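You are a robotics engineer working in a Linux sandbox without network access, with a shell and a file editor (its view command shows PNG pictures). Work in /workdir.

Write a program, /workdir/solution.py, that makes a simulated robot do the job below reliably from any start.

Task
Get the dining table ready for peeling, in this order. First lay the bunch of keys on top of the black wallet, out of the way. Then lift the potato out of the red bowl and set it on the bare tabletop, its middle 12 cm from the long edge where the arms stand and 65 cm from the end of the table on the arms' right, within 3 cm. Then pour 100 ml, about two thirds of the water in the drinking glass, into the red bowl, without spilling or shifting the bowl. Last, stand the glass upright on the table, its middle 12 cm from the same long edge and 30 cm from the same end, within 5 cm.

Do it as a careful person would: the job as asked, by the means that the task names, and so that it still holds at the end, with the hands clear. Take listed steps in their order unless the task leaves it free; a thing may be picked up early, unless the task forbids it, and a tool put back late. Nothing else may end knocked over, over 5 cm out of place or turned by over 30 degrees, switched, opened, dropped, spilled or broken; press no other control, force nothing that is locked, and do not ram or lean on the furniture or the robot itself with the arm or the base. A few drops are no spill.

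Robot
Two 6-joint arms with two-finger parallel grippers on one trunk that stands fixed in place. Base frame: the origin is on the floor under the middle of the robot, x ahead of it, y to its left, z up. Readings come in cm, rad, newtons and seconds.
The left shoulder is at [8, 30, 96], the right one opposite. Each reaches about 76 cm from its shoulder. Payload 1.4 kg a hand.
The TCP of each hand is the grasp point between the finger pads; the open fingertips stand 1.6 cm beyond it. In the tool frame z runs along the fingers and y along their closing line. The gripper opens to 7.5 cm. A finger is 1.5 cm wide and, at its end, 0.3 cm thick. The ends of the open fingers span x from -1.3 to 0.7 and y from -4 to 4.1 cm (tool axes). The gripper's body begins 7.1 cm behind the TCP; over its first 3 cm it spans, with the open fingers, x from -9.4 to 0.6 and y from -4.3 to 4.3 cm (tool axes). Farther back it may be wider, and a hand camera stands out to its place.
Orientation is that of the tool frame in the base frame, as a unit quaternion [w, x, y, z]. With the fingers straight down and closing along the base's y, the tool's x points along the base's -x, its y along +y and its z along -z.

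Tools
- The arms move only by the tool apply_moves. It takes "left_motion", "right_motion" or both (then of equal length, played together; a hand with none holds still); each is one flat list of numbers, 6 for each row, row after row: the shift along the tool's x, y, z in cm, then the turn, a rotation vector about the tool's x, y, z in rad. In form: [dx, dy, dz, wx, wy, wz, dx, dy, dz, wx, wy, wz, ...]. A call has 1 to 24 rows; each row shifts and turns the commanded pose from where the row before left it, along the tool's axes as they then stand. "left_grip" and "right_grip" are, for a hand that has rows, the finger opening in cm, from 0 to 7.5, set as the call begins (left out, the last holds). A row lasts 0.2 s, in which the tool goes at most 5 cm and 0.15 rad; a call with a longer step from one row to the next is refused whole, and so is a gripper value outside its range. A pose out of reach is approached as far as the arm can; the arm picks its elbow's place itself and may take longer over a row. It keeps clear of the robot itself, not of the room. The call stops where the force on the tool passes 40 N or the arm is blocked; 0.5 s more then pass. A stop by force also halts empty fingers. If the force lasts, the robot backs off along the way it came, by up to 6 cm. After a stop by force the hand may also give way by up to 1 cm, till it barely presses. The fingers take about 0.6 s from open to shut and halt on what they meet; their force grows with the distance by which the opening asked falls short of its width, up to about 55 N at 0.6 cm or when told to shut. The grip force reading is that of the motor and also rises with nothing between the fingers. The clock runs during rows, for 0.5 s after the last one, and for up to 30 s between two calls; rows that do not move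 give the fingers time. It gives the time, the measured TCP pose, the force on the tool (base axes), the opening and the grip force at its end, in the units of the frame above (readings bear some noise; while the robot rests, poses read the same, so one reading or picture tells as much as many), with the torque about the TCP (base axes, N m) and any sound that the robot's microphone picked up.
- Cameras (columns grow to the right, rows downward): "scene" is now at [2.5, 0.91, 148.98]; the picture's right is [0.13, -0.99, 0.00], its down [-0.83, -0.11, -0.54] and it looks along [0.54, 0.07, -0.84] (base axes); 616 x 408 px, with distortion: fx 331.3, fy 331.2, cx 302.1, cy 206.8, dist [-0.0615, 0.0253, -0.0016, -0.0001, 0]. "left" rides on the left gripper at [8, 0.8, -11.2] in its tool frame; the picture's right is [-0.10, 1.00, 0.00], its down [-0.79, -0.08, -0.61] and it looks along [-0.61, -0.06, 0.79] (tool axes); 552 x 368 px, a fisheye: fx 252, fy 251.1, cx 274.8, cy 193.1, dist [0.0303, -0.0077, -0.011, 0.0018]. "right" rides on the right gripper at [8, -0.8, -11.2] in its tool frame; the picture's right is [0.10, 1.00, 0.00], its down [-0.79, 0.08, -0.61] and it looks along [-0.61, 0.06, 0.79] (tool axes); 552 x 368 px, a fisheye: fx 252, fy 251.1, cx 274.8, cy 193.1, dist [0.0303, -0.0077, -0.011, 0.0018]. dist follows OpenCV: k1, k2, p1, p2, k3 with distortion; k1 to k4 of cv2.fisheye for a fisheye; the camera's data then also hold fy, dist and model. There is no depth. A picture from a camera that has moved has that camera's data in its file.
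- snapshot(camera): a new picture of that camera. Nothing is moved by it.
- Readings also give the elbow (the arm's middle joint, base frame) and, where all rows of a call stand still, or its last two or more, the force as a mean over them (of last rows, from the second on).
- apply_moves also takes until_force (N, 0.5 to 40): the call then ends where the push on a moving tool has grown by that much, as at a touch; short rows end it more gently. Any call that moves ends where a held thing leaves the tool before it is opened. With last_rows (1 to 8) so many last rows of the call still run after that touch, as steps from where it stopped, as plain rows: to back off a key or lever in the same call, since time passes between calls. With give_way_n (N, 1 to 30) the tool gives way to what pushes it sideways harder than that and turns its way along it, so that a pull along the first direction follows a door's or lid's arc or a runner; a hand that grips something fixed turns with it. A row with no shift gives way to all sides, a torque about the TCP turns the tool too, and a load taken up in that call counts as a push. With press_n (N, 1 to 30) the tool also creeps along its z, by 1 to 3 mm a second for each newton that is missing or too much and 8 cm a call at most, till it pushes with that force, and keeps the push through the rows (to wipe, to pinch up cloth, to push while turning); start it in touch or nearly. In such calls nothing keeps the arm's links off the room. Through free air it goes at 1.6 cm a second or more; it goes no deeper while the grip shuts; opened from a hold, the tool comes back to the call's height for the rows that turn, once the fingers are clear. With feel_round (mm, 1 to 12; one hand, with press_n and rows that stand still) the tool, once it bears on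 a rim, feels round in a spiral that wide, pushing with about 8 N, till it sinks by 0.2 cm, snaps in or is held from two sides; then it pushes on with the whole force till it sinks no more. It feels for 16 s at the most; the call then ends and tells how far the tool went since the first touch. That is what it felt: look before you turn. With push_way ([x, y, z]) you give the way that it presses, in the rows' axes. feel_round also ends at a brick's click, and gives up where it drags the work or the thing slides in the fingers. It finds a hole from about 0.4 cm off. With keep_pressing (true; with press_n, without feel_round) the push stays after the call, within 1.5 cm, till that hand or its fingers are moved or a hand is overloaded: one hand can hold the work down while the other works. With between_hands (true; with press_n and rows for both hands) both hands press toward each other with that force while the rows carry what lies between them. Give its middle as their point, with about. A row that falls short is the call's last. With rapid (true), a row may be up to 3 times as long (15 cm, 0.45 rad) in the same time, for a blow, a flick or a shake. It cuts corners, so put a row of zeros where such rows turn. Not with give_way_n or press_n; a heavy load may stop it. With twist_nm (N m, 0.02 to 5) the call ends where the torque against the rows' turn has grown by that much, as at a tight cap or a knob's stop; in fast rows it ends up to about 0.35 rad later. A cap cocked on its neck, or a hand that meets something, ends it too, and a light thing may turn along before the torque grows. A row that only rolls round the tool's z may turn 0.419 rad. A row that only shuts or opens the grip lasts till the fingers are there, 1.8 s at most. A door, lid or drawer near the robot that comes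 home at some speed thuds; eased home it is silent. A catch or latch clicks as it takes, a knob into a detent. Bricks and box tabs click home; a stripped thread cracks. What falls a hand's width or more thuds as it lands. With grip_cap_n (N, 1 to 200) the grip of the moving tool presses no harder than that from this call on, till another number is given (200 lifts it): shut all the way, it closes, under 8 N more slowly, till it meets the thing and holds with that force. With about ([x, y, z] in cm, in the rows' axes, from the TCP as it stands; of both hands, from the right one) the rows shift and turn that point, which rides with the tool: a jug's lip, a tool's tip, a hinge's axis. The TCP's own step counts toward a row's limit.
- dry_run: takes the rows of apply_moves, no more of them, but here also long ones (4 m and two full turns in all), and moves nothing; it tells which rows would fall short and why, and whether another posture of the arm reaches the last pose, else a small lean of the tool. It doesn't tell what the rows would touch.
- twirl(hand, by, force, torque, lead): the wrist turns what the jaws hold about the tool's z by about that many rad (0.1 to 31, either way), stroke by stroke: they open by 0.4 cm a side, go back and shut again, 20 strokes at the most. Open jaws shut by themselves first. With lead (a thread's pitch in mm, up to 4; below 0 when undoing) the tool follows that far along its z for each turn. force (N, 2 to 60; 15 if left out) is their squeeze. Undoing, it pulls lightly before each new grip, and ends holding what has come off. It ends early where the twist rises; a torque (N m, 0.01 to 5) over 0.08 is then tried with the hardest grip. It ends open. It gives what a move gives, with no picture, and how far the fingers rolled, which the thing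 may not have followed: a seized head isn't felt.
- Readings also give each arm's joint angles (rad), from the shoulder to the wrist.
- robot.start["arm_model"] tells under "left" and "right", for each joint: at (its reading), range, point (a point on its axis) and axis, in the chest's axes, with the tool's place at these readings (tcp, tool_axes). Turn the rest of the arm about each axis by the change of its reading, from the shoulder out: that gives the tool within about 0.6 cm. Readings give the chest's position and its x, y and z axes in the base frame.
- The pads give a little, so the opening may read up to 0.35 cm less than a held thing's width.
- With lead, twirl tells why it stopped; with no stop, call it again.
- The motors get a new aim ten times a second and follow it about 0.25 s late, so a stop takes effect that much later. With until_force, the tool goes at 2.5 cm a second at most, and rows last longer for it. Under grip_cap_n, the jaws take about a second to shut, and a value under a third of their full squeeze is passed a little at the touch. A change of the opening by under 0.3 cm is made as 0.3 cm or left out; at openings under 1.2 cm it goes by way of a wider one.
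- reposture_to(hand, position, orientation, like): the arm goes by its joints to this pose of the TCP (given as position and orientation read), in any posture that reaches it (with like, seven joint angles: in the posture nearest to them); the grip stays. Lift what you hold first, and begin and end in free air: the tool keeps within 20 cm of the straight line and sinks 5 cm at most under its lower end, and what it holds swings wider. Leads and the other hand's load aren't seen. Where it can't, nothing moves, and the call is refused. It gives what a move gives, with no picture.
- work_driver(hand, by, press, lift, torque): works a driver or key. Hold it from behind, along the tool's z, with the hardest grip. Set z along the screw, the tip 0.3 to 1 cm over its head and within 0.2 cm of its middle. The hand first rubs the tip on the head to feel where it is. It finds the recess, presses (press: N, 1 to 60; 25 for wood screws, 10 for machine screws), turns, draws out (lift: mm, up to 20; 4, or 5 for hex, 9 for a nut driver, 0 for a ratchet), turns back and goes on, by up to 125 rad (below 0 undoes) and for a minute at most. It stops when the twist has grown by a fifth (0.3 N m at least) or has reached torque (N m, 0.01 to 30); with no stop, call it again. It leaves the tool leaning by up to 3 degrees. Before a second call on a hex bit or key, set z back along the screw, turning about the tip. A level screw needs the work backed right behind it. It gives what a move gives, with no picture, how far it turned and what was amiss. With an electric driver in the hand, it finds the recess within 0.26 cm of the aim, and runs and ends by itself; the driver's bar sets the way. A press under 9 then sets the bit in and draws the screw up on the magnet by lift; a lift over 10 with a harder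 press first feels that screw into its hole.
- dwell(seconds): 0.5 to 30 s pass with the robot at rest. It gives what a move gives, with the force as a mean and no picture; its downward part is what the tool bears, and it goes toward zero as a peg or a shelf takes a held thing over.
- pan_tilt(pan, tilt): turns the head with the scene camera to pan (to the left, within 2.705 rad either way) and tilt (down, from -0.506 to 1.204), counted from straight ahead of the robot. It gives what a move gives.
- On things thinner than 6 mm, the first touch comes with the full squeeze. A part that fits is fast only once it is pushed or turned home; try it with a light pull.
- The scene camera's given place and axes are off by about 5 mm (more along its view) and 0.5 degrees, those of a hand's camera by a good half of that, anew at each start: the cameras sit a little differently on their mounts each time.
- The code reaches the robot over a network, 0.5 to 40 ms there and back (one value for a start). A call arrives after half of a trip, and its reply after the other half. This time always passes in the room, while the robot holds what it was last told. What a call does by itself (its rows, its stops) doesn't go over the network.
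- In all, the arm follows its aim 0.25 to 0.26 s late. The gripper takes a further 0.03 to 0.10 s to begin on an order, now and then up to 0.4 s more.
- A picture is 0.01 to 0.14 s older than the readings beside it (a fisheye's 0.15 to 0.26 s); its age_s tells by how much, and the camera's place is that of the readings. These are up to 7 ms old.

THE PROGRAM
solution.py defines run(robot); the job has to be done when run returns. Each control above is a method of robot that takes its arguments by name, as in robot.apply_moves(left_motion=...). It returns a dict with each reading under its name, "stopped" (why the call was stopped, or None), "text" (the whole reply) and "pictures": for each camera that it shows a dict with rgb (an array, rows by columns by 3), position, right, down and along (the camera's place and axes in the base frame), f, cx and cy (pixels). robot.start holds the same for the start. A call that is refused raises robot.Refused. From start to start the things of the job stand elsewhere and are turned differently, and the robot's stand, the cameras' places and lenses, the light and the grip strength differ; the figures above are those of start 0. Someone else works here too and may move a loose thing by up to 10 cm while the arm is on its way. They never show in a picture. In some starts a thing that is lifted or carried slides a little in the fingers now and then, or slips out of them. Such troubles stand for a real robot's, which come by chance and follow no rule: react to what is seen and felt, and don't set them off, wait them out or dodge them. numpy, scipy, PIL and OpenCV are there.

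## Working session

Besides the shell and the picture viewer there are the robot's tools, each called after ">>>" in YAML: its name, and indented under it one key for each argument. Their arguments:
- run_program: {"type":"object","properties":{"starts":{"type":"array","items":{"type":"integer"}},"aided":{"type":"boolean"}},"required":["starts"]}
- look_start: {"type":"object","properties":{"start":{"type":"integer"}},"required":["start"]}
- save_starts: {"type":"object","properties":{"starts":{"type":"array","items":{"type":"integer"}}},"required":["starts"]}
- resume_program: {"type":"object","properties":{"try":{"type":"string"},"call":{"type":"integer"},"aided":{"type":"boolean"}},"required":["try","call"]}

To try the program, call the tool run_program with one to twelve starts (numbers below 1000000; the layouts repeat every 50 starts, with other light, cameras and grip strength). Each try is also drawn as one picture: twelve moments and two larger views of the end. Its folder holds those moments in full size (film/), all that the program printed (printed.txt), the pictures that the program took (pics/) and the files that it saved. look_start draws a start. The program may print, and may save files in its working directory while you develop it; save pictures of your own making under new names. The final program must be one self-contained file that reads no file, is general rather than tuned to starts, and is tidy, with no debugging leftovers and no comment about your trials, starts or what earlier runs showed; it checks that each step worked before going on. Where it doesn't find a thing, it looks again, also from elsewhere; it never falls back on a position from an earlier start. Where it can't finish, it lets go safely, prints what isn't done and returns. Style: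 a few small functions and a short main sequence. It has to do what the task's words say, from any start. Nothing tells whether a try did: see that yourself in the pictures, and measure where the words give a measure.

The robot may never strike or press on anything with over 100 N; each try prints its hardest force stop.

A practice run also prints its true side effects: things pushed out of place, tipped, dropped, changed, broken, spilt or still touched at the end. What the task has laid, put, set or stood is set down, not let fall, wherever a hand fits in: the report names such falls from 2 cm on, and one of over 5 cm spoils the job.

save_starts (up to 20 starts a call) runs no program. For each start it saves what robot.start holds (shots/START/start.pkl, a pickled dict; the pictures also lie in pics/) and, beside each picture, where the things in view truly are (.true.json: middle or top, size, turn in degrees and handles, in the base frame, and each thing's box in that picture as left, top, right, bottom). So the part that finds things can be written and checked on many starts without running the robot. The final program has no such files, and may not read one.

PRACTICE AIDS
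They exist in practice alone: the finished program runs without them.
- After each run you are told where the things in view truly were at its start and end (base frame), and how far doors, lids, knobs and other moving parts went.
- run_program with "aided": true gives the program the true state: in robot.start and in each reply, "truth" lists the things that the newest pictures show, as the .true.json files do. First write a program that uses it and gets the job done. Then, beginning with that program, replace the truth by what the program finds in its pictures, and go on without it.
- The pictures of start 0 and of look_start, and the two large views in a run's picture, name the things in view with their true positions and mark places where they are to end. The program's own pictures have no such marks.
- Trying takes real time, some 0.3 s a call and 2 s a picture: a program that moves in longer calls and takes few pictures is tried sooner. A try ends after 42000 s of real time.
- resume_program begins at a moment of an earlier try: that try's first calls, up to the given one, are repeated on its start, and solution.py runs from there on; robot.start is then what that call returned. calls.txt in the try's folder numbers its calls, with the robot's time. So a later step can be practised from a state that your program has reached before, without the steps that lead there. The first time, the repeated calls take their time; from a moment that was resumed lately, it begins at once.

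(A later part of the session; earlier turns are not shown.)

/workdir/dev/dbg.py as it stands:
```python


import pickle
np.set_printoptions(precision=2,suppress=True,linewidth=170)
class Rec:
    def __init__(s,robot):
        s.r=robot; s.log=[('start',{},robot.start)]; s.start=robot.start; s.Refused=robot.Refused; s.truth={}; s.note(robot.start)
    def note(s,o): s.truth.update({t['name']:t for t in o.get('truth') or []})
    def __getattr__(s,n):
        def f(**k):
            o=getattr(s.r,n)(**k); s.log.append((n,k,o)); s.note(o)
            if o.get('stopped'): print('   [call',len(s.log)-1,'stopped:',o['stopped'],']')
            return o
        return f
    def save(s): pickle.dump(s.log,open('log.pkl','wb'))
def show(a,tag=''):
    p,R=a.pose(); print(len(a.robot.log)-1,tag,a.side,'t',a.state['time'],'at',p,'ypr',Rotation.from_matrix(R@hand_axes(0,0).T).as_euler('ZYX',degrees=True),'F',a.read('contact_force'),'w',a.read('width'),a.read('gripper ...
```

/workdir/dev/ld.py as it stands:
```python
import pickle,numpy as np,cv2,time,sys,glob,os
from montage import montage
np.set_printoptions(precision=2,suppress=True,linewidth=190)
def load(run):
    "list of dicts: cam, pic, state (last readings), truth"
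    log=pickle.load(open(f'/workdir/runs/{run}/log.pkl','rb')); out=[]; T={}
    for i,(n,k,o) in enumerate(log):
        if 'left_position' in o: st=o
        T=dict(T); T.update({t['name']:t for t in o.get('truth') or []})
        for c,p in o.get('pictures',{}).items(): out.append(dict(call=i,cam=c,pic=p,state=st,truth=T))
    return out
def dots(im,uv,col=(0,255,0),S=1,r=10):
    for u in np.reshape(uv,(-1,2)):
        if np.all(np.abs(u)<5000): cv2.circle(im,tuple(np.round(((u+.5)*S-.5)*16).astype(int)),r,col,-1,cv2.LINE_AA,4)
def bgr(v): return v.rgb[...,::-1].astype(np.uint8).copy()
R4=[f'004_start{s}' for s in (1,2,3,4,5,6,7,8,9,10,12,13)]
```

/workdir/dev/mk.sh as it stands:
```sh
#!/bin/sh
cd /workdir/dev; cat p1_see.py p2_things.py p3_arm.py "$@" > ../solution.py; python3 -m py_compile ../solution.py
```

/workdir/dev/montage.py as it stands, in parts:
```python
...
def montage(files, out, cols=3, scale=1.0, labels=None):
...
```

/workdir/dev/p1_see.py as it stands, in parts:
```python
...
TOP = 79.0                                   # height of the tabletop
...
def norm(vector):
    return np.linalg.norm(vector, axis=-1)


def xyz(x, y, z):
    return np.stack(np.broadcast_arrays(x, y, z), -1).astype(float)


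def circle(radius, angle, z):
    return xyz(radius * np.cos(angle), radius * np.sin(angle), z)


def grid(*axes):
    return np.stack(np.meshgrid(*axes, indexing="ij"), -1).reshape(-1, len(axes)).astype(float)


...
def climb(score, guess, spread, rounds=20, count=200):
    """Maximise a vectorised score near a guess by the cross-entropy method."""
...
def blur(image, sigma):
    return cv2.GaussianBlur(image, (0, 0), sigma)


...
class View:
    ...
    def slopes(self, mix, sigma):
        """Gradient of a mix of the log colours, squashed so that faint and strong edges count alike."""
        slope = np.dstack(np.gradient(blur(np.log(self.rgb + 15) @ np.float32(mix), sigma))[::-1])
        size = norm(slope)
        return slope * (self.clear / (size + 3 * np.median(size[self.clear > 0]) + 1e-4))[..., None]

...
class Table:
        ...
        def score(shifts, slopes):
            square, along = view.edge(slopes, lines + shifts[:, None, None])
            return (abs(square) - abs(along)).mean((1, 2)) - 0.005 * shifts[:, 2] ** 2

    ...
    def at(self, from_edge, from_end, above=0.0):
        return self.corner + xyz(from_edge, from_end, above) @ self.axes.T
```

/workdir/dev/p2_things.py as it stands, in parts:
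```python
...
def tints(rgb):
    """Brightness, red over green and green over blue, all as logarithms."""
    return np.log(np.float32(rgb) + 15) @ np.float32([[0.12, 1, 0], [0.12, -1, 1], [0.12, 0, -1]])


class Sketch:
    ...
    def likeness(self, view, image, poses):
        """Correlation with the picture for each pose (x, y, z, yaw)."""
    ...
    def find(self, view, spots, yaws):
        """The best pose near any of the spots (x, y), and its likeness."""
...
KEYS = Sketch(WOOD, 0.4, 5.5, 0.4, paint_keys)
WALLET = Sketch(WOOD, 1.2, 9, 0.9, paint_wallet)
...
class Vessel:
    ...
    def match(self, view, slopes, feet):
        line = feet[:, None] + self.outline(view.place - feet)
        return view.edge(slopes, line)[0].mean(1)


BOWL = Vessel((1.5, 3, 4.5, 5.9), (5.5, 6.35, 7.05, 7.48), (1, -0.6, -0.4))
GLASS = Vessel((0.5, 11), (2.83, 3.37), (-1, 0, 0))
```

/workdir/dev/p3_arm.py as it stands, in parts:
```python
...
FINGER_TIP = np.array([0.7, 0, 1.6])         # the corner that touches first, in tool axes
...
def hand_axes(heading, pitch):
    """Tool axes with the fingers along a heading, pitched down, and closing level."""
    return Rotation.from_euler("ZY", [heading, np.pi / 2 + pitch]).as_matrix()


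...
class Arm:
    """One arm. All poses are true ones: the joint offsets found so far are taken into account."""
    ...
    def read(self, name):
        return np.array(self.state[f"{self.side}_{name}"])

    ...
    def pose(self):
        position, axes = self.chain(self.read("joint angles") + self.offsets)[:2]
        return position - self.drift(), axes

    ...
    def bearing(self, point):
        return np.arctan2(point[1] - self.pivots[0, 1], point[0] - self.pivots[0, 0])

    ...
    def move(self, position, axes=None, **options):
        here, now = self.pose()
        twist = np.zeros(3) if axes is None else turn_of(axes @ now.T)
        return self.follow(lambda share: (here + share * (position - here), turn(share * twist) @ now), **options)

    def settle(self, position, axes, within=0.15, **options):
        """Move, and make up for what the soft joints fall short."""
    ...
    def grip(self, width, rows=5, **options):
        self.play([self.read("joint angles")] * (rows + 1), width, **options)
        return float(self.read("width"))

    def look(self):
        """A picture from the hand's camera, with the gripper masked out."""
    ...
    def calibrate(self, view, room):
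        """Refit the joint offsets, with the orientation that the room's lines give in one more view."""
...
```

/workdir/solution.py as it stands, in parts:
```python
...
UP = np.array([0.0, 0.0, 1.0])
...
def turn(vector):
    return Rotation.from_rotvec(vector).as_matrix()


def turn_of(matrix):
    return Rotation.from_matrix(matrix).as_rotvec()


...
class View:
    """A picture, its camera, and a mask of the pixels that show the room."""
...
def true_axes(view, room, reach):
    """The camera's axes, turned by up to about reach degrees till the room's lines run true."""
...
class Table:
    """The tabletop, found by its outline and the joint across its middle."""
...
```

View /workdir/start0/pics/000_scene.png

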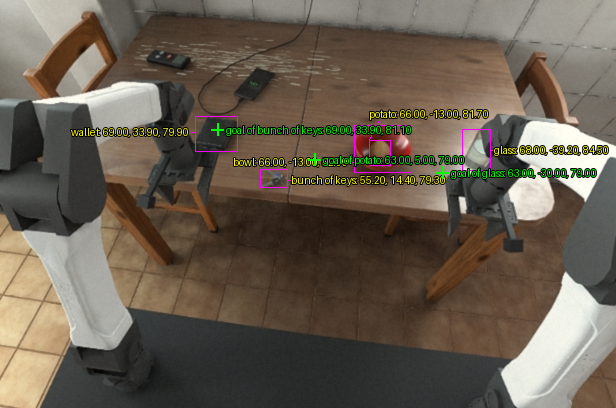

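```bash
cd /workdir/dev; cat montage.py; python3 -c "
from ld import *
P=load('004_start1')
for i,p in enumerate(P): print(i,p['call'],p['cam'])
for k,t in P[-1]['truth'].items(): print(t)
m=P[0]['state']['arm_model']['right']
for k,v in m.items(): print(k,v)
"
```

```text
import sys, cv2, numpy as np
def montage(files, out, cols=3, scale=1.0, labels=None):
    ims=[cv2.imread(f) if isinstance(f,str) else f for f in files]
    h=max(i.shape[0] for i in ims); w=max(i.shape[1] for i in ims)
    rows=(len(ims)+cols-1)//cols
    M=np.zeros((rows*h,cols*w,3),np.uint8)
    for k,i in enumerate(ims):
        i=i.copy()
        if i.ndim==2: i=cv2.cvtColor(i,cv2.COLOR_GRAY2BGR)
        lab=labels[k] if labels else (files[k][-30:] if isinstance(files[k],str) else str(k))
        cv2.putText(i,lab,(3,14),0,0.45,(0,255,255),1)
        M[k//cols*h:k//cols*h+i.shape[0],k%cols*w:k%cols*w+i.shape[1]]=i
    if scale!=1: M=cv2.resize(M,None,fx=scale,fy=scale,interpolation=cv2.INTER_AREA if scale<1 else cv2.INTER_CUBIC)
    cv2.imwrite(out,M)
if __name__=='__main__':
    montage(sys.argv[4:],sys.argv[1],int(sys.argv[2]),float(sys.argv[3]))
0 0 scene
1 0 right
2 0 left
3 4 scene
4 6 scene
5 8 scene
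6 10 scene
7 14 left
8 17 left
9 20 left
10 21 scene
11 25 left
12 31 right
13 34 right
14 38 right
15 41 right
16 44 right
17 45 scene
18 47 scene
19 50 right
20 53 right
21 56 right
22 57 scene
{'name': 'bunch of keys', 'centre': [65.5, 7.4, 79.3], 'size': [7.0, 6.4, 0.7], 'yaw': 179.0, 'tilt': 0, 'foot_top_z': [79.0, 79.7]}
{'name': 'wallet', 'centre': [51.3, 37.5, 79.9], 'size': [11.0, 9.2, 1.8], 'yaw': 40.0, 'tilt': 0, 'foot_top_z': [79.0, 80.8]}
{'name': 'potato', 'centre': [61.0, -13.0, 81.7], 'size': [8.4, 5.7, 4.4], 'yaw': 180.0, 'tilt': 0, 'foot_top_z': [79.5, 83.9]}
{'name': 'dining table', 'top': [87.0, 10.0, 79.0], 'size': [76.0, 128.0], 'yaw': -180.0}
{'name': 'glass', 'centre': [53.1, -31.7, 84.5], 'size': [6.8, 6.8, 11.0], 'yaw': 25.0, 'tilt': 0, 'foot_top_z': [79.0, 90.0]}
{'name': 'bowl', 'centre': [61.0, -13.0, 82.0], 'size': [15.0, 14.3, 5.9], 'yaw': -180.0, 'tilt': 0, 'foot_top_z': [79.0, 84.9]}
{'name': 'charging plug', 'centre': [79.8, 30.4, 79.4], 'size': [1.0, 0.6, 2.4], 'yaw': -108.0, 'tilt': 90, 'foot_top_z': [79.1, 79.7]}
{'name': 'phone', 'centre': [88.4, 27.7, 79.4], 'size': [7.4, 0.9, 15.5], 'yaw': -108.0, 'tilt': 90, 'foot_top_z': [79.0, 79.9]}
{'name': 'charging cable', 'centre': [102.5, 26.1, 87.2], 'corners': [[122.6, 10.0, 118.0], [122.6, 10.0, 118.0], [78.9, 44.0, 79.2], [72.9, 35.0, 79.2]], 'top_z': 118.3}
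at [-0.00419, 0.46862, 0.0, 1.63031, 1.05819, 1.57743, -0.00611]
range [[-2.58309, 3.01942], [-1.53589, 2.05949], [0.0, 0.0], [0.03491, 3.05433], [-1.53589, 1.53589], [0.03491, 3.10669], [-2.05949, 2.05949]]
point [[6.0, -30.0, -4.09], [8.0, -30.01, 0.0], [8.0, -30.01, 0.0], [19.92, -30.06, 23.55], [44.11, -30.16, 16.39], [47.94, -30.17, 8.93], [43.94, -30.18, 5.46]]
axis [[0.0, 0.0, 1.0], [0.0041, 1.0, 0.0], [0.0, 0.0, 0.0], [0.0041, 1.0, 0.0], [0.0041, 1.0, 0.0], [-0.9999, 0.0041, 0.0155], [-0.0155, -0.0066, -0.9999]]
slides [False, False, False, False, False, False, False]
tcp [39.34, -30.28, -7.57]
tool_axes [[-0.9999, -0.002, 0.0155], [-0.0021, 1.0, -0.0066], [-0.0155, -0.0066, -0.9999]]
```

```bash
cd /workdir/dev; ./mk.sh; cp ../solution.py sol.py; cat > b1.py <<'E'
from ld import *; from sol import *
import pickle
H={}
for run in R4:
    P=load(run); V=[View(P[i]['pic']) for i in (3,4,5,6)]
    w=np.median([turn_of(v.axes.T@true_axes(v,np.eye(3),3)) for v in V],0)
    for v in V: v.axes=v.axes@turn(w)
    T=Table(V[-1],np.eye(3))
    for v in V: v.place=v.place-T.seen_too_high*UP
    H[run]=(V,T,P[6]['truth'],w)
    print(run,P[3]['state']['head pan, tilt'],[P[i]['state']['head pan, tilt'] for i in (4,5,6)],T.corner,T.seen_too_high,P[6]['truth']['dining table']['top'])
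pickle.dump(H,open('heads.pkl','wb'))
montage([bgr(H[r][0][-1]) for r in R4[:6]],'/tmp/m.png',3,1.0)
E
time python3 b1.py
```

```text
004_start1 [0.0, 0.302] [[-0.499, 0.948], [0.351, 0.949], [0.0, 0.848]] [ 45.9  -60.04  79.  ] 0.7925096038296268 [87.0, 10.0, 79.0]
004_start2 [-0.002, 0.302] [[-0.499, 0.949], [0.349, 0.949], [0.002, 0.85]] [ 46.39 -60.18  79.  ] -0.6853327248730177 [87.0, 10.0, 79.0]
004_start3 [0.002, 0.3] [[-0.501, 0.948], [0.353, 0.948], [0.002, 0.85]] [ 46.39 -64.37  79.  ] -0.3694886901215743 [87.0, 5.0, 79.0]
004_start4 [0.002, 0.298] [[-0.497, 0.949], [0.349, 0.949], [0.0, 0.85]] [ 45.84 -65.48  79.  ] 0.18078239030370766 [87.0, 5.0, 79.0]
004_start5 [0.0, 0.302] [[-0.497, 0.948], [0.351, 0.948], [0.0, 0.852]] [ 47.34 -65.47  79.  ] 1.4906227229770557 [87.0, 5.0, 79.0]
004_start6 [-0.002, 0.3] [[-0.499, 0.948], [0.351, 0.948], [0.0, 0.85]] [ 45.48 -69.28  79.  ] 0.6198941215801981 [87.0, 0.0, 79.0]
004_start7 [0.002, 0.3] [[-0.499, 0.948], [0.349, 0.951], [0.0, 0.848]] [ 46.42 -64.56  79.  ] -0.6865952799883027 [87.0, 5.0, 79.0]
004_start8 [-0.002, 0.302] [[-0.499, 0.948], [0.353, 0.949], [0.0, 0.848]] [ 51.41 -69.53  79.  ] -0.4676181622957217 [92.0, 0.0, 79.0]
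004_start9 [-0.002, 0.3] [[-0.501, 0.949], [0.349, 0.949], [0.002, 0.85]] [ 46.05 -59.97  79.  ] -0.8524466872667508 [87.0, 10.0, 79.0]
004_start10 [0.0, 0.3] [[-0.497, 0.948], [0.351, 0.948], [-0.002, 0.848]] [ 45.64 -59.87  79.  ] 0.10495849230714457 [87.0, 10.0, 79.0]
004_start12 [0.002, 0.3] [[-0.497, 0.951], [0.353, 0.951], [-0.002, 0.85]] [ 51.06 -64.08  79.  ] 0.05939890885402298 [92.0, 5.0, 79.0]
004_start13 [0.0, 0.298] [[-0.497, 0.951], [0.351, 0.951], [0.0, 0.852]] [ 45.07 -64.85  79.  ] 0.7208164519768537 [87.0, 5.0, 79.0]
real	0m13.332s
user	0m21.412s
sys	0m3.412s
```

View /tmp/m.png

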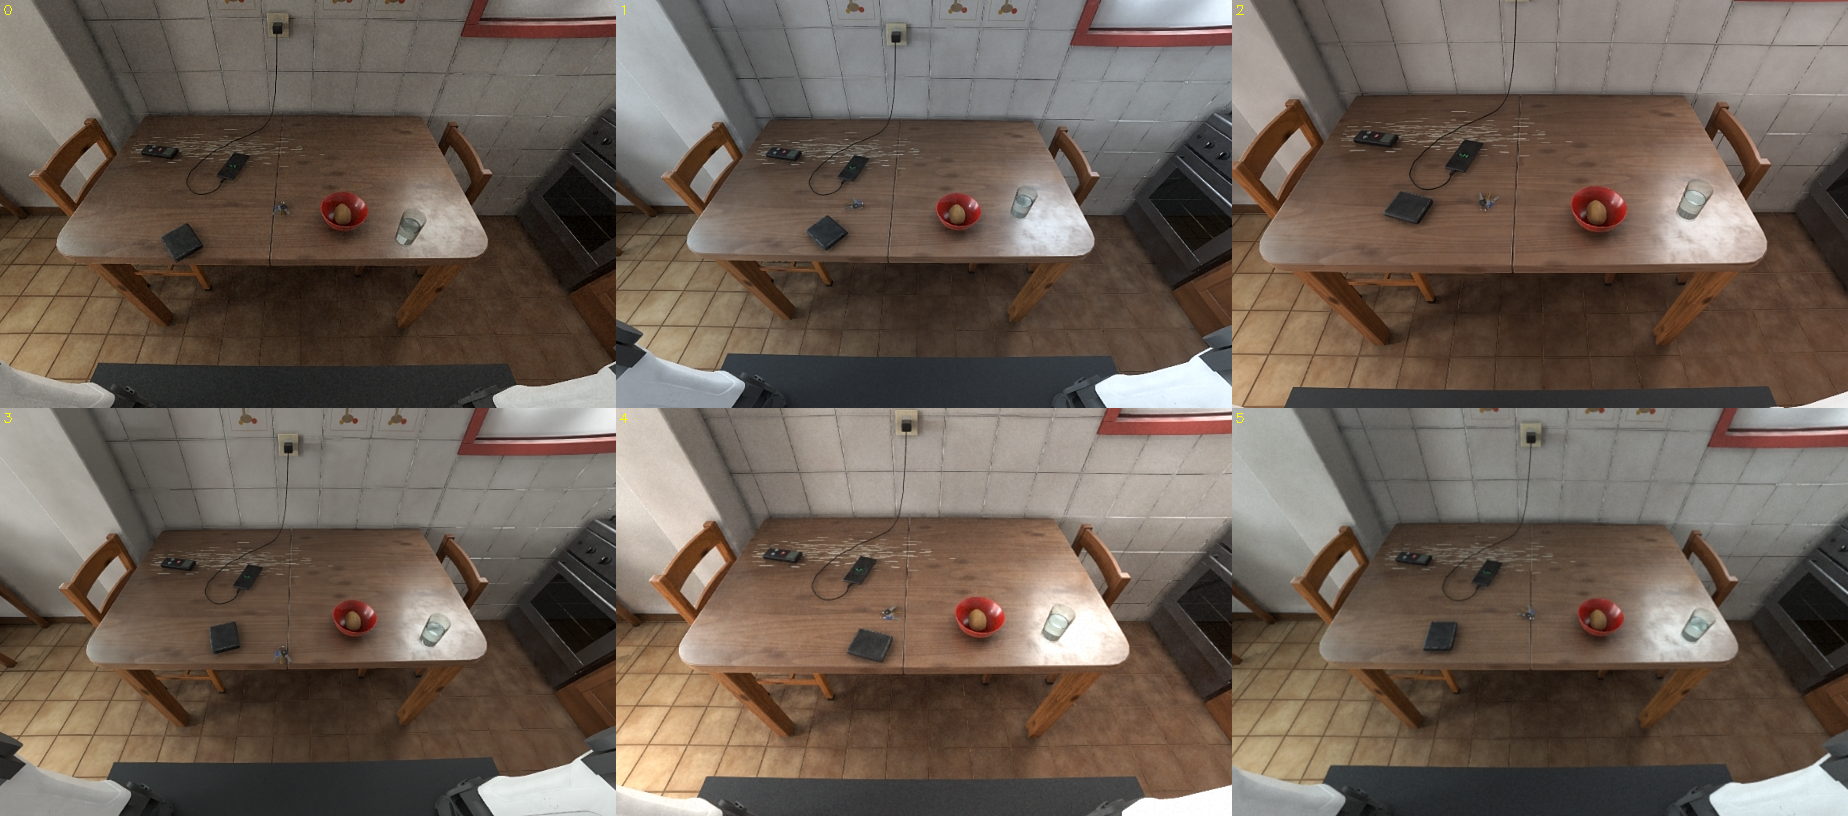

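```bash
cd /workdir/dev; cat > b2.py <<'E'
from ld import *; from sol import *
H=pickle.load(open('heads.pkl','rb'))
def top2(score,c,apart=7):
    s=np.concatenate([score(p) for p in np.array_split(c,len(c)//400+1)]); i=s.argmax(); far=norm(c[:,:2]-c[i,:2])>apart; j=np.where(far,s,-9).argmax()
    return c[i],s[i],c[j],s[j]
for run,(V,T,tr,w) in H.items():
    print(run); v=V[-1]
    for name,S,step,yaws in (('bunch of keys',KEYS,.8,np.radians(np.arange(0,360,30))),('wallet',WALLET,1.5,np.radians(np.arange(0,180,22.5)))):
        t=time.time()
        spots=T.at(*grid(np.arange(1,45,step),np.arange(3,137,step)).T)[:,:2]
        per=v.focal[0]/90
        im=np.dstack([tints(blur(v.rgb,max(.5,.6*S.step*per))),v.clear])
        c=np.array([(x,y,TOP+S.height,a) for x,y in spots for a in yaws])
        a,sa,b,sb=top2(lambda p:S.likeness(v,im,p),c)
        f,q=S.find(v,a[None,:2],[a[3]]); g,r=S.find(v,b[None,:2],[b[3]])
        print('  ',name,'err',f[:2]-tr[name]['centre'][:2],'yaw',round((np.degrees(f[3])-tr[name]['yaw']+180)%360-180),'%.2f %.2f'%(sa,q),'second',g[:2],'%.2f %.2f'%(sb,r),'%.1fs'%(time.time()-t))
    for name,S in (('bowl',BOWL),('glass',GLASS)):
        t=time.time(); c=T.at(*grid(np.arange(1,45,.7),np.arange(3,137,.7)).T); sl=v.slopes(S.mix,1.5); fine=v.slopes(S.mix,.8)
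        a,sa,b,sb=top2(lambda p:S.match(v,sl,p),c)
        f,q=climb(lambda p:S.match(v,fine,p)-.02*(p[:,2]-TOP)**2,a,[.5,.5,.3]); g,r=climb(lambda p:S.match(v,fine,p)-.02*(p[:,2]-TOP)**2,b,[.5,.5,.3])
        print('  ',name,'err',f-[*tr[name]['centre'][:2],TOP],'%.2f %.2f'%(sa,q),'second',g[:2],'%.2f %.2f'%(sb,r),'%.1fs'%(time.time()-t))
E
time python3 b2.py
```

```text
004_start1
   bunch of keys err [-0.31  0.01] yaw 6 0.71 0.81 second [56.64 37.14] 0.35 0.37 6.9s
   wallet err [-0.48 -0.69] yaw 4 0.79 0.79 second [85.23 27.9 ] 0.63 0.62 1.3s
   bowl err [ 0.57 -0.42 -0.1 ] 0.88 0.85 second [ 66.24 -20.58] 0.43 0.38 0.1s
   glass err [-0.32 -0.13  0.02] 0.63 0.70 second [46.45 32.27] 0.53 0.46 0.1s
004_start2
   bunch of keys err [ 0.36 -0.17] yaw -1 0.71 0.76 second [49.89 30.65] 0.36 0.37 6.7s
   wallet err [-0.22 -0.79] yaw 0 0.82 0.84 second [85.81 27.7 ] 0.64 0.64 1.3s
   bowl err [ 0.93 -0.53 -0.07] 0.92 0.92 second [ 67.64 -20.16] 0.44 0.40 0.1s
   glass err [ 0.16 -0.25  0.13] 0.63 0.72 second [50.15 27.7 ] 0.51 0.47 0.1s
004_start3
   bunch of keys err [0.3  0.48] yaw -1 0.73 0.85 second [60.7  33.86] 0.36 0.36 7.1s
   wallet err [-0.24 -0.04] yaw 179 0.82 0.81 second [85.83 23.55] 0.63 0.63 1.4s
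   bowl err [0.33 0.36 0.07] 0.91 0.90 second [ 75.61 -62.31] 0.39 0.32 0.1s
   glass err [0.18 0.55 0.07] 0.65 0.73 second [57.8  32.35] 0.43 0.40 0.1s
004_start4
   bunch of keys err [-0.23 -0.52] yaw 3 0.76 0.80 second [51.58 28.78] 0.35 0.35 7.2s
   wallet err [-0.85 -1.06] yaw -1 0.84 0.84 second [85.38 22.44] 0.64 0.64 1.3s
   bowl err [ 0.24 -0.75  0.09] 0.90 0.91 second [ 67.03 -11.05] 0.43 0.40 0.1s
   glass err [-0.34 -0.57  0.05] 0.67 0.78 second [50.9  22.33] 0.55 0.55 0.1s
004_start5
   bunch of keys err [-0.74 -0.61] yaw 3 0.70 0.81 second [53.91  9.6 ] 0.35 0.35 7.4s
   wallet err [-1.03 -0.57] yaw -180 0.84 0.86 second [85.   22.55] 0.64 0.63 1.4s
   bowl err [-0.09 -1.05 -0.06] 0.89 0.88 second [ 66.16 -10.49] 0.42 0.38 0.1s
   glass err [-0.82 -0.76  0.12] 0.59 0.69 second [79.06 17.39] 0.41 0.36 0.1s
004_start6
   bunch of keys err [-0.59  0.76] yaw -2 0.67 0.76 second [50.78 27.65] 0.35 0.35 7.2s
   wallet err [-1.18  0.48] yaw -179 0.83 0.83 second [84.94 18.72] 0.63 0.62 1.4s
   bowl err [-0.52  0.64  0.12] 0.90 0.88 second [ 74.99 -66.7 ] 0.46 0.40 0.1s
   glass err [-0.84  0.74  0.01] 0.66 0.72 second [49.88 26.03] 0.47 0.42 0.1s
004_start7
   bunch of keys err [0.33 0.28] yaw 0 0.71 0.82 second [48.92 26.15] 0.36 0.37 7.4s
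   wallet err [-0.08 -0.12] yaw 0 0.82 0.83 second [85.9  23.24] 0.65 0.64 1.4s
   bowl err [ 1.21  0.08 -0.07] 0.89 0.89 second [67.17 -9.65] 0.42 0.40 0.1s
   glass err [-0.13  0.68  0.01] 0.55 0.66 second [79.56 19.08] 0.44 0.42 0.1s
004_start8
   bunch of keys err [0.27 0.46] yaw 4 0.79 0.83 second [62.58 31.23] 0.36 0.37 7.3s
   wallet err [-0.13 -0.04] yaw 0 0.75 0.78 second [90.78 18.4 ] 0.64 0.63 1.4s
   bowl err [0.2  0.44 0.35] 0.88 0.86 second [ 81.21 -67.52] 0.47 0.40 0.1s
   glass err [0.2  0.52 0.04] 0.67 0.73 second [83.74 14.95] 0.46 0.42 0.1s
004_start9
   bunch of keys err [0.04 0.04] yaw 3 0.72 0.83 second [51.75 33.35] 0.34 0.35 7.2s
   wallet err [-0.55 -0.69] yaw 0 0.82 0.81 second [85.52 27.77] 0.63 0.62 1.3s
   bowl err [ 0.08 -0.13  0.28] 0.90 0.89 second [ 67.09 -20.54] 0.46 0.42 0.1s
   glass err [-0.2   0.05  0.14] 0.63 0.71 second [51.41 27.45] 0.50 0.48 0.1s
004_start10
   bunch of keys err [-0.36  0.07] yaw 0 0.69 0.80 second [68.89 32.77] 0.36 0.37 7.1s
   wallet err [-0.92 -0.35] yaw -2 0.81 0.81 second [84.88 28.02] 0.64 0.64 1.3s
   bowl err [ 0.07 -0.32 -0.01] 0.91 0.91 second [ 66.71 -20.2 ] 0.53 0.50 0.1s
   glass err [-0.75  0.19  0.18] 0.62 0.71 second [ 57.35 -12.26] 0.39 0.43 0.1s
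004_start12
   bunch of keys err [-0.06  0.7 ] yaw 5 0.75 0.81 second [67.66 26.15] 0.34 0.35 7.0s
   wallet err [-0.34  0.51] yaw -5 0.82 0.83 second [90.61 23.81] 0.62 0.61 1.3s
   bowl err [-0.02  0.65  0.15] 0.87 0.85 second [69.81 40.17] 0.42 0.36 0.1s
   glass err [-0.38  1.    0.21] 0.59 0.62 second [84.21 18.46] 0.40 0.38 0.1s
004_start13
   bunch of keys err [-1.1   0.08] yaw 4 0.77 0.83 second [56.07 32.8 ] 0.35 0.36 6.3s
   wallet err [-1.38 -0.1 ] yaw 179 0.83 0.84 second [84.63 23.2 ] 0.65 0.64 1.4s
   bowl err [-1.   -0.06  0.23] 0.90 0.90 second [ 73.94 -62.51] 0.45 0.39 0.1s
   glass err [-1.24  0.13  0.07] 0.69 0.76 second [53.46 23.33] 0.45 0.43 0.1s
real	1m43.641s
user	1m36.465s
sys	0m10.125s
```

```bash
cd /workdir; cut -c1-220 runs/005_start1/printed.txt; ls runs/005_start1 runs/005_start1/pics 2>/dev/null | head -40
```

```text
[ 0.09  0.    0.    0.    0.6  -1.48 -2.42] [ 0.25 -0.16 -0.2 ]
[ 0.11  0.    0.    0.    0.6  -1.21 -2.24] [ 0.25 -0.16 -0.2 ]
[ 0.14  0.    0.    0.    0.75 -1.15 -2.18]
keys [65.4   6.98 79.5   3.21] 183.9098597982859 0.784616177883138 {'name': 'bunch of keys', 'centre': [65.5, 7.4, 79.3], 'size': [7.0, 6.4, 0.7], 'yaw': 179.0, 'tilt': 0, 'foot_top_z': [79.0, 79.7]}
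off axis 24.711432769456586 0.0
12 pre left t 16.0 at [65.44  6.93 83.21] ypr [ 4.09 41.94 -0.04] F [-1.1  1.8  1.1] w 6.5 0.0
keys [65.13  6.75 79.52  3.22] 0.6965387407986406 goal z 80.59081034800835
15 down left t 18.2 at [65.37  6.96 83.01] ypr [ 4.14 42.04  0.03] F [ 1.7 -0.7  2. ] w 6.5 0.0
16 down left t 19.1 at [65.41  6.94 82.67] ypr [ 4.14 42.04  0.03] F [-1.5  1.9  1.6] w 6.5 0.1
17 down left t 20.1 at [65.43  6.93 82.48] ypr [ 4.09 41.94 -0.04] F [ 0.  -0.5  3. ] w 6.5 0.1
18 down left t 21.0 at [65.35  6.83 82.09] ypr [ 4.03 42.04  0.03] F [-1.9  0.9  1.4] w 6.5 0.0
19 down left t 21.9 at [65.27  6.87 81.42] ypr [ 4.21 42.39  0.3 ] F [ 2.  -1.3  2.1] w 6.5 0.1
20 down left t 22.9 at [65.42  6.94 81.19] ypr [ 4.19 42.14  0.11] F [ 6.2 -3.6  0.5] w 6.5 0.1
21 down left t 23.9 at [65.46  6.78 81.1 ] ypr [ 3.98 41.94 -0.04] F [ 3.6 -1.1  1.1] w 6.5 0.1
22 down left t 24.8 at [65.47  6.77 80.85] ypr [ 3.95 41.89 -0.08] F [ 1.  -0.4  1.9] w 6.5 0.1
23 down left t 25.7 at [65.53  6.74 80.84] ypr [ 3.87 41.74 -0.2 ] F [-1.1  0.6  2. ] w 6.5 0.0
24 down left t 26.6 at [65.57  6.72 80.84] ypr [ 3.8  41.59 -0.31] F [1.4 0.1 5.5] w 6.48 0.2
25 down left t 27.6 at [65.52  6.75 80.76] ypr [ 3.85 41.69 -0.23] F [ 0.2 -0.5  5.6] w 6.48 0.0
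26 down left t 28.5 at [65.51  6.79 80.64] ypr [ 4.04 41.75 -0.06] F [-0.3 -0.5  7.1] w 6.48 0.0
32 pre left t 33.3 at [65.37  7.03 82.23] ypr [ 3.77 41.9  -0.17] F [ 5.2 -2.6 -1.1] w 6.5 0.0
   [call 33 stopped: stopped in row 2 (left hand): the force on the tool changed by as much as was asked; the commanded pose now lies on the row's line, as far along as the tool got ]
stopped in row 2 (left hand): the force on the tool changed by as much as was asked; the commanded pose now lies on the row's line, as far along as the tool got
33 touch left t 34.2 at [65.28  6.93 82.14] ypr [ 3.73 42.05 -0.06] F [ 1.1 -0.2 -0.7] w 6.5 0.0
time: 34.2
left_position: [65.39, 6.94, 82.43]
left_orientation: [0.415, -0.054, 0.908, 0.011]
left_contact_force: [1.1, -0.2, -0.7]
left_ft_torque: [0.01, 0.01, 0.02]
left_width: 6.5
left_gripper_force: 0.0
left_joint angles: [0.447, 1.094, 0.0, 0.965, 0.302, 1.965, 0.401]
left_elbow: [29.0, 18.99,
34 shut left t 36.6 at [65.27  6.94 82.17] ypr [ 3.76 42.09 -0.02] F [-4.3  3.5 -0.5] w 0.0 38.8
37 lift left t 39.3 at [65.17  6.99 87.11] ypr [ 4.15 42.84  0.56] F [-5.3  3.4 -2. ] w 0.0 38.6
42  left t 45.8 at [50.58 37.48 87.42] ypr [ 9.34 41.95  0.06] F [ 3.5  1.1 -0.9] w 0.0 38.9
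46  left t 48.7 at [50.52 37.43 83.93] ypr [ 9.19 41.83 -0.04] F [-0.1 -1.5  2.2] w 0.0 38.9
goal [50.59 37.38 82.39]
None
47 touch left t 51.0 at [51.32 37.56 82.23] ypr [ 9.19 39.94 -0.04] F [-1.4 -1.1  3.8] w 0.0 39.2
{'name': 'bunch of keys', 'centre': [65.5, 7.4, 79.3], 'size': [7.0, 6.4, 0.7], 'yaw': 179.0, 'tilt': 0, 'foot_top_z': [79.0, 79.7]} {'name': 'wallet', 'centre': [51.4, 37.5, 79.9], 'size': [11.0, 9.2, 1.8], 'yaw': 40.0,
runs/005_start1:
calls.txt
film
film.png
log.pkl
pics
printed.txt
solution.py

runs/005_start1/pics:
000_left.json
000_left.png
000_right.json
000_right.png
000_scene.json
000_scene.png
003_left.json
003_left.png
007_left.json
007_left.png
011_left.json
011_left.png
017_left.json
017_left.png
033_left.json
033_left.png
042_left.json
042_left.png
046_left.json
046_left.png
052_left.json
052_left.png
060_left.json
060_left.png
```

```bash
cd /workdir/dev
cat > e4.py <<'E'
def run(robot):
    robot=Rec(robot)
    try: main(robot)
    finally: robot.save()
def main(robot):
    L,R=Arm(robot,'left'),Arm(robot,'right'); room=np.eye(3); rad=np.radians
    for p,ax in (((36,26,103),hand_axes(0,rad(40))),((38,20,104),hand_axes(rad(-25),rad(50)))):
        L.move(np.array(p,float),ax); L.calibrate(L.look(),room); print(np.degrees(L.offsets),L.mount)
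    print(robot.truth['wallet']['centre'],robot.truth['bunch of keys']['centre'])
    for pitch,z in ((15,88.),(25,86.),(33,84.)):
        ax=hand_axes(0,rad(pitch)); L.move(xyz(66,21,95),ax); L.settle(xyz(66,21,z),ax)
        for i in range(9):
            L.move(L.pose()[0]-.5*UP); p,A=L.pose(); show(L,'cam z %.2f tip %.2f'%((p+A@[8,.8,-11.2])[2]-TOP,(p+A@FINGER_TIP)[2]-TOP))
            if L.read('contact_force')[2]>9: break
        L.move(L.pose()[0]+8*UP)
    robot.snapshot(camera='scene')
E
./mk.sh dbg.py e4.py
```

```text
(no output)
```

>>> run_program:
  starts: [1]
  aided: true

```text
start 1: the program ran to its end; ended at 51 s after 48 calls; force stops 0; side effects: none; picture: runs/006_start1/film.png
truly, at the start (base frame, cm): bunch of keys middle [65.5, 7.4, 79.3], turned 179.0 degrees; wallet middle [51.3, 37.5, 79.9], turned 40.0 degrees; potato middle [61.0, -13.0, 81.7], turned 180.0 degrees; dining table top [87.0, 10.0, 79.0], turned -180.0 degrees; glass middle [53.1, -31.7, 84.5], turned 25.0 degrees; bowl middle [61.0, -13.0, 82.0], turned -180.0 degrees; charging plug middle [79.8, 30.4, 79.4], turned -108.0 degrees
truly, at the end (base frame, cm): bunch of keys middle [65.5, 7.4, 79.3], turned 179.0 degrees; wallet middle [51.3, 37.5, 79.9], turned 40.0 degrees; potato middle [61.0, -13.0, 81.7], turned 180.0 degrees; dining table top [87.0, 10.0, 79.0], turned -180.0 degrees; glass middle [53.1, -31.7, 84.5], turned 25.0 degrees; bowl middle [61.0, -13.0, 82.0], turned -180.0 degrees; charging plug middle [79.8, 30.4, 79.4], turned -108.0 degrees; phone middle [88.4, 27.7, 79.4], turned -108.0 degrees; charging cable middle [102.5, 26.1, 87.2]
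21.1 86.6] ypr [ 0.25 15.22 -0.02] F [ 0.8 -0.4  2.9] w 7.5 0.1
15 cam z 2.33 tip 6.04 left t 18.7 at [66.03 21.06 86.13] ypr [ 0.13 15.12 -0.08] F [ 0.  -0.1  3.3] w 7.5 0.0
16 cam z 1.84 tip 5.54 left t 19.6 at [66.03 21.1  85.63] ypr [ 0.25 15.17 -0.03] F [0.6 0.2 3.1] w 7.5 0.0
17 cam z 1.84 tip 5.59 left t 20.6 at [66.03 21.1  85.68] ypr [ 0.23 14.94 -0.08] F [-1.6 -0.8  5.5] w 7.5 0.0
18 cam z 1.78 tip 5.60 left t 21.5 at [66.09 21.09 85.68] ypr [ 0.22 14.66 -0.14] F [-6.6 -0.1  9.3] w 7.5 0.1
23 cam z 3.96 tip 5.12 left t 27.2 at [66.03 20.91 85.43] ypr [-0.07 25.19 -0.06] F [ 0.  -1.1  2.2] w 7.5 0.0
24 cam z 3.51 tip 4.67 left t 28.1 at [66.   21.03 84.98] ypr [ 0.05 25.19 -0.06] F [-0.2 -1.4  1.5] w 7.5 0.1
25 cam z 2.91 tip 4.07 left t 29.1 at [65.98 20.92 84.38] ypr [-0.07 25.19 -0.06] F [ 2.6 -0.4  2.2] w 7.5 0.0
26 cam z 2.34 tip 3.44 left t 30.1 at [65.98 21.04 83.76] ypr [ 0.07 25.42 -0.01] F [ 0.8 -0.4  1.8] w 7.5 0.1
27 cam z 1.94 tip 3.10 left t 31.0 at [66.02 21.03 83.41] ypr [ 0.05 25.19 -0.06] F [ 0.3 -0.2  1.7] w 7.5 0.0
28 cam z 1.55 tip 2.71 left t 31.9 at [66.   21.   83.02] ypr [-0.08 25.2  -0.11] F [ 0.4 -0.5  2.9] w 7.5 0.0
29 cam z 1.47 tip 2.61 left t 32.9 at [65.99 21.   82.92] ypr [-0.07 25.26 -0.1 ] F [-1.9  0.4  6.7] w 7.5 0.0
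30 cam z 1.38 tip 2.49 left t 33.8 at [65.96 21.01 82.81] ypr [-0.06 25.37 -0.08] F [-5.4  0.8  8.6] w 7.5 0.1
31 cam z 1.39 tip 2.53 left t 34.7 at [65.99 20.97 82.84] ypr [-0.2  25.27 -0.15] F [-6.5  0.4 10.7] w 7.5 0.1
38 cam z 3.97 tip 3.02 left t 42.6 at [65.93 21.05 83.48] ypr [ 0.02 33.4  -0.16] F [0.2 0.2 0.3] w 7.5 0.2
39 cam z 3.59 tip 2.61 left t 43.6 at [65.92 20.93 83.08] ypr [-0.08 33.51 -0.13] F [-2.9  1.2  1.8] w 7.5 0.0
40 cam z 3.30 tip 2.47 left t 44.5 at [66.12 20.89 82.93] ypr [-0.15 32.95 -0.26] F [ 0.6 -0.2  3.4] w 7.5 0.0
41 cam z 2.76 tip 1.90 left t 45.4 at [66.1  20.89 82.36] ypr [-0.13 33.06 -0.23] F [ 0.5 -1.2  2.6] w 7.5 0.0
42 cam z 2.22 tip 1.35 left t 46.4 at [66.12 20.89 81.81] ypr [-0.13 33.12 -0.22] F [ 0.4 -0.4  2.7] w 7.5 0.1
43 cam z 1.73 tip 0.87 left t 47.3 at [66.17 20.88 81.33] ypr [-0.13 33.06 -0.23] F [ 0.4 -1.1  2.3] w 7.5 0.1
44 cam z 1.24 tip 0.40 left t 48.2 at [66.21 20.9  80.86] ypr [-0.   32.99 -0.17] F [-0.8  0.2  2.3] w 7.5 0.0
45 cam z 1.24 tip 0.40 left t 49.2 at [66.21 20.9  80.86] ypr [-0.   32.99 -0.17] F [-2.1  0.2  4.8] w 7.5 0.1
46 cam z 1.23 tip 0.40 left t 50.1 at [66.23 20.99 80.85] ypr [-0.03 32.95 -0.26] F [-3.9  0.6  7. ] w 7.5 0.1
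```

```bash
cd /workdir/dev
cat > e5.py <<'E'
def run(robot):
    robot=Rec(robot)
    try: main(robot)
    finally: robot.save()
def lower(arm, position, axes):
    arm.settle(position + 1.2 * UP, axes)
    for depth in (1, 2, 3):
        arm.move(position - depth * UP, axes, speed=3)
        short = arm.pose()[0][2] - position[2] + depth
        if short > 0.55:
            return short
def main(robot):
    L,R=Arm(robot,'left'),Arm(robot,'right'); room=np.eye(3); rad=np.radians
    for p,ax in (((36,26,103),hand_axes(0,rad(40))),((38,20,104),hand_axes(rad(-25),rad(50)))):
        L.move(np.array(p,float),ax); L.calibrate(L.look(),room); print(np.degrees(L.offsets),L.mount)
    T=lambda:{k:robot.truth['bunch of keys'][k] for k in ('centre','yaw','tilt','foot_top_z')}
    k=np.array(T()['centre']); home=xyz(56,14,TOP)
    DS=[None,0,30,45,60,75,90,135,180]
    for i,dd in enumerate(DS):
        b=L.bearing(k); L.move(k+circle(-6.4,b,13.7),hand_axes(b,rad(45))); v=L.look()
        f,q=KEYS.find(v,k[:2]+grid(np.arange(-10,10,.7),np.arange(-10,10,.7)),np.radians(np.arange(0,360,20))); print('== keys',f,np.degrees(f[3]),q,T())
        d=(f[3]-(rad(dd) if dd else 0)-b+np.pi/2)%np.pi-np.pi/2; h=b+np.clip(d,-rad(35),rad(35)); print('delta',np.degrees(f[3]-h)%360)
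        ax=hand_axes(h,rad(42)); spot=xyz(f[0],f[1],TOP)+circle(-.7 if abs(np.cos(f[3]-h))>.6 else 0,f[3],0); g=spot-ax@FINGER_TIP
        L.settle(g+2.5*UP,ax,grip=7.5); print('short',lower(L,g,ax),g); show(L,'down')
        L.grip(0,7); show(L,'shut')
        L.move(L.pose()[0]+4.5*UP,speed=5); show(L,'lift'); L.look(); print(T())
        if i+1==len(DS): nxt=0
        else: nxt=rad(DS[i+1])
        k=home; b=L.bearing(home); held=np.radians(T()['yaw'])-h
        d=(nxt-held+np.pi)%(2*np.pi)-np.pi; d=(d+np.pi/2)%np.pi-np.pi/2; ax=hand_axes(b+np.clip(d,-rad(45),rad(45)),rad(42)); g=home-ax@FINGER_TIP
        L.move(g+3*UP,ax); show(L,'carried'); print('short',lower(L,g,ax)); L.grip(7.5); L.move(L.pose()[0]+5*UP)
E
./mk.sh dbg.py e5.py
```

```text
(no output)
```

>>> run_program:
  starts: [1]
  aided: true

```text
start 1: the program ran to its end; ended at 252 s after 192 calls; force stops 0; side effects: none; picture: runs/007_start1/film.png
truly, at the start (base frame, cm): bunch of keys middle [65.5, 7.4, 79.3], turned 179.0 degrees; wallet middle [51.3, 37.5, 79.9], turned 40.0 degrees; potato middle [61.0, -13.0, 81.7], turned 180.0 degrees; dining table top [87.0, 10.0, 79.0], turned -180.0 degrees; glass middle [53.1, -31.7, 84.5], turned 25.0 degrees; bowl middle [61.0, -13.0, 82.0], turned -180.0 degrees; charging plug middle [79.8, 30.4, 79.4], turned -108.0 degrees
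truly, at the end (base frame, cm): bunch of keys middle [55.0, 14.5, 79.3], turned 163.0 degrees; wallet middle [51.3, 37.5, 79.9], turned 40.0 degrees; potato middle [61.0, -13.0, 81.7], turned 180.0 degrees; dining table top [87.0, 10.0, 79.0], turned -180.0 degrees; glass middle [53.1, -31.7, 84.5], turned 25.0 degrees; bowl middle [61.0, -13.0, 82.0], turned -180.0 degrees; charging plug middle [79.8, 30.4, 79.4], turned -108.0 degrees; phone middle [88.4, 27.7, 79.4], turned -108.0 degrees
w': -173.0, 'tilt': 7, 'foot_top_z': [80.4, 81.9]}
   [call 123 stopped: stopped in row 12 (left hand): the held thing left the tool; the commanded pose is now the measured one ]
123 carried left t 164.1 at [56.22 13.09 83.95] ypr [-2.36 41.41  0.03] F [-0.4  1.2 -0.4] w 0.0 37.3
short 1.160779045882606
== keys [58.9  10.34 79.71  4.06] 232.80171576253088 0.8080393037319545 {'centre': [59.3, 10.2, 79.3], 'yaw': -131.0, 'tilt': 0, 'foot_top_z': [79.0, 79.7]}
delta 270.0
short 1.097876083749199 [58.32 10.78 80.59]
138 down left t 183.2 at [58.35 10.69 80.69] ypr [-37.46  41.96  -0.1 ] F [-1.5  0.5  5.5] w 7.5 0.1
139 shut left t 185.5 at [58.73 10.53 80.69] ypr [-37.17  40.58   0.34] F [-3.9  0.2  4. ] w 0.0 40.3
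140 lift left t 187.0 at [57.97 10.86 82.5 ] ypr [-38.11  43.47  -1.17] F [ 2.7 -1.1 -2.6] w 0.0 40.0
{'centre': [59.1, 7.8, 79.3], 'yaw': 153.0, 'tilt': 0, 'foot_top_z': [79.0, 79.7]}
143 carried left t 190.0 at [55.73 14.5  83.76] ypr [-62.18  42.24   0.16] F [ 0.  -0.4 -2.4] w 0.0 40.0
short 0.929936377120157
== keys [59.22  7.54 79.33  2.74] 157.08277165986414 0.711526083548468 {'centre': [59.1, 7.8, 79.3], 'yaw': 153.0, 'tilt': 0, 'foot_top_z': [79.0, 79.7]}
delta 139.83077020370598
short 1.2064431908131468 [59.18  7.05 80.59]
160 down left t 211.4 at [59.4   6.98 80.8 ] ypr [17.16 41.62 -0.07] F [-3.3  2.1  3.9] w 7.46 0.0
161 shut left t 213.9 at [60.14  6.7  81.23] ypr [16.1  39.69 -1.9 ] F [-1.4  0.9  2.3] w 0.06 52.4
162 lift left t 215.5 at [59.07  7.28 82.64] ypr [18.83 42.78  2.4 ] F [ 4.8 -3.  -2.9] w 0.06 52.3
{'centre': [58.3, 7.0, 80.7], 'yaw': 175.0, 'tilt': 4, 'foot_top_z': [80.1, 81.4]}
165 carried left t 217.9 at [55.42 13.57 83.97] ypr [ 4.2  42.02 -0.8 ] F [ 6.2 -4.5 -2.1] w 0.06 51.7
short 1.464627212327656
== keys [55.7  12.18 79.21  2.45] 140.54048010337405 0.7880711650518604 {'centre': [55.3, 12.3, 79.3], 'yaw': 135.0, 'tilt': 0, 'foot_top_z': [79.0, 79.7]}
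delta 180.0
short 0.9714946521073955 [55.68 12.19 80.59]
182 down left t 237.8 at [55.69 12.2  80.56] ypr [-39.57  42.02  -0.05] F [-2.6  1.1  7.3] w 7.46 0.4
183 shut left t 240.1 at [56.32 11.88 80.9 ] ypr [-39.33  39.91   0.54] F [-3.7  1.3  5.1] w 2.35 51.7
184 lift left t 241.6 at [54.97 12.31 82.08] ypr [-40.85  44.08  -1.74] F [ 0.9  1.  -4. ] w 2.35 52.0
{'centre': [54.4, 14.0, 80.5], 'yaw': 118.0, 'tilt': 6, 'foot_top_z': [79.7, 81.3]}
187 carried left t 245.6 at [55.64 14.05 84.26] ypr [ 5.16 41.05  0.  ] F [-3.1  2.6 -0.7] w 2.35 51.4
short 1.391400392675905
```

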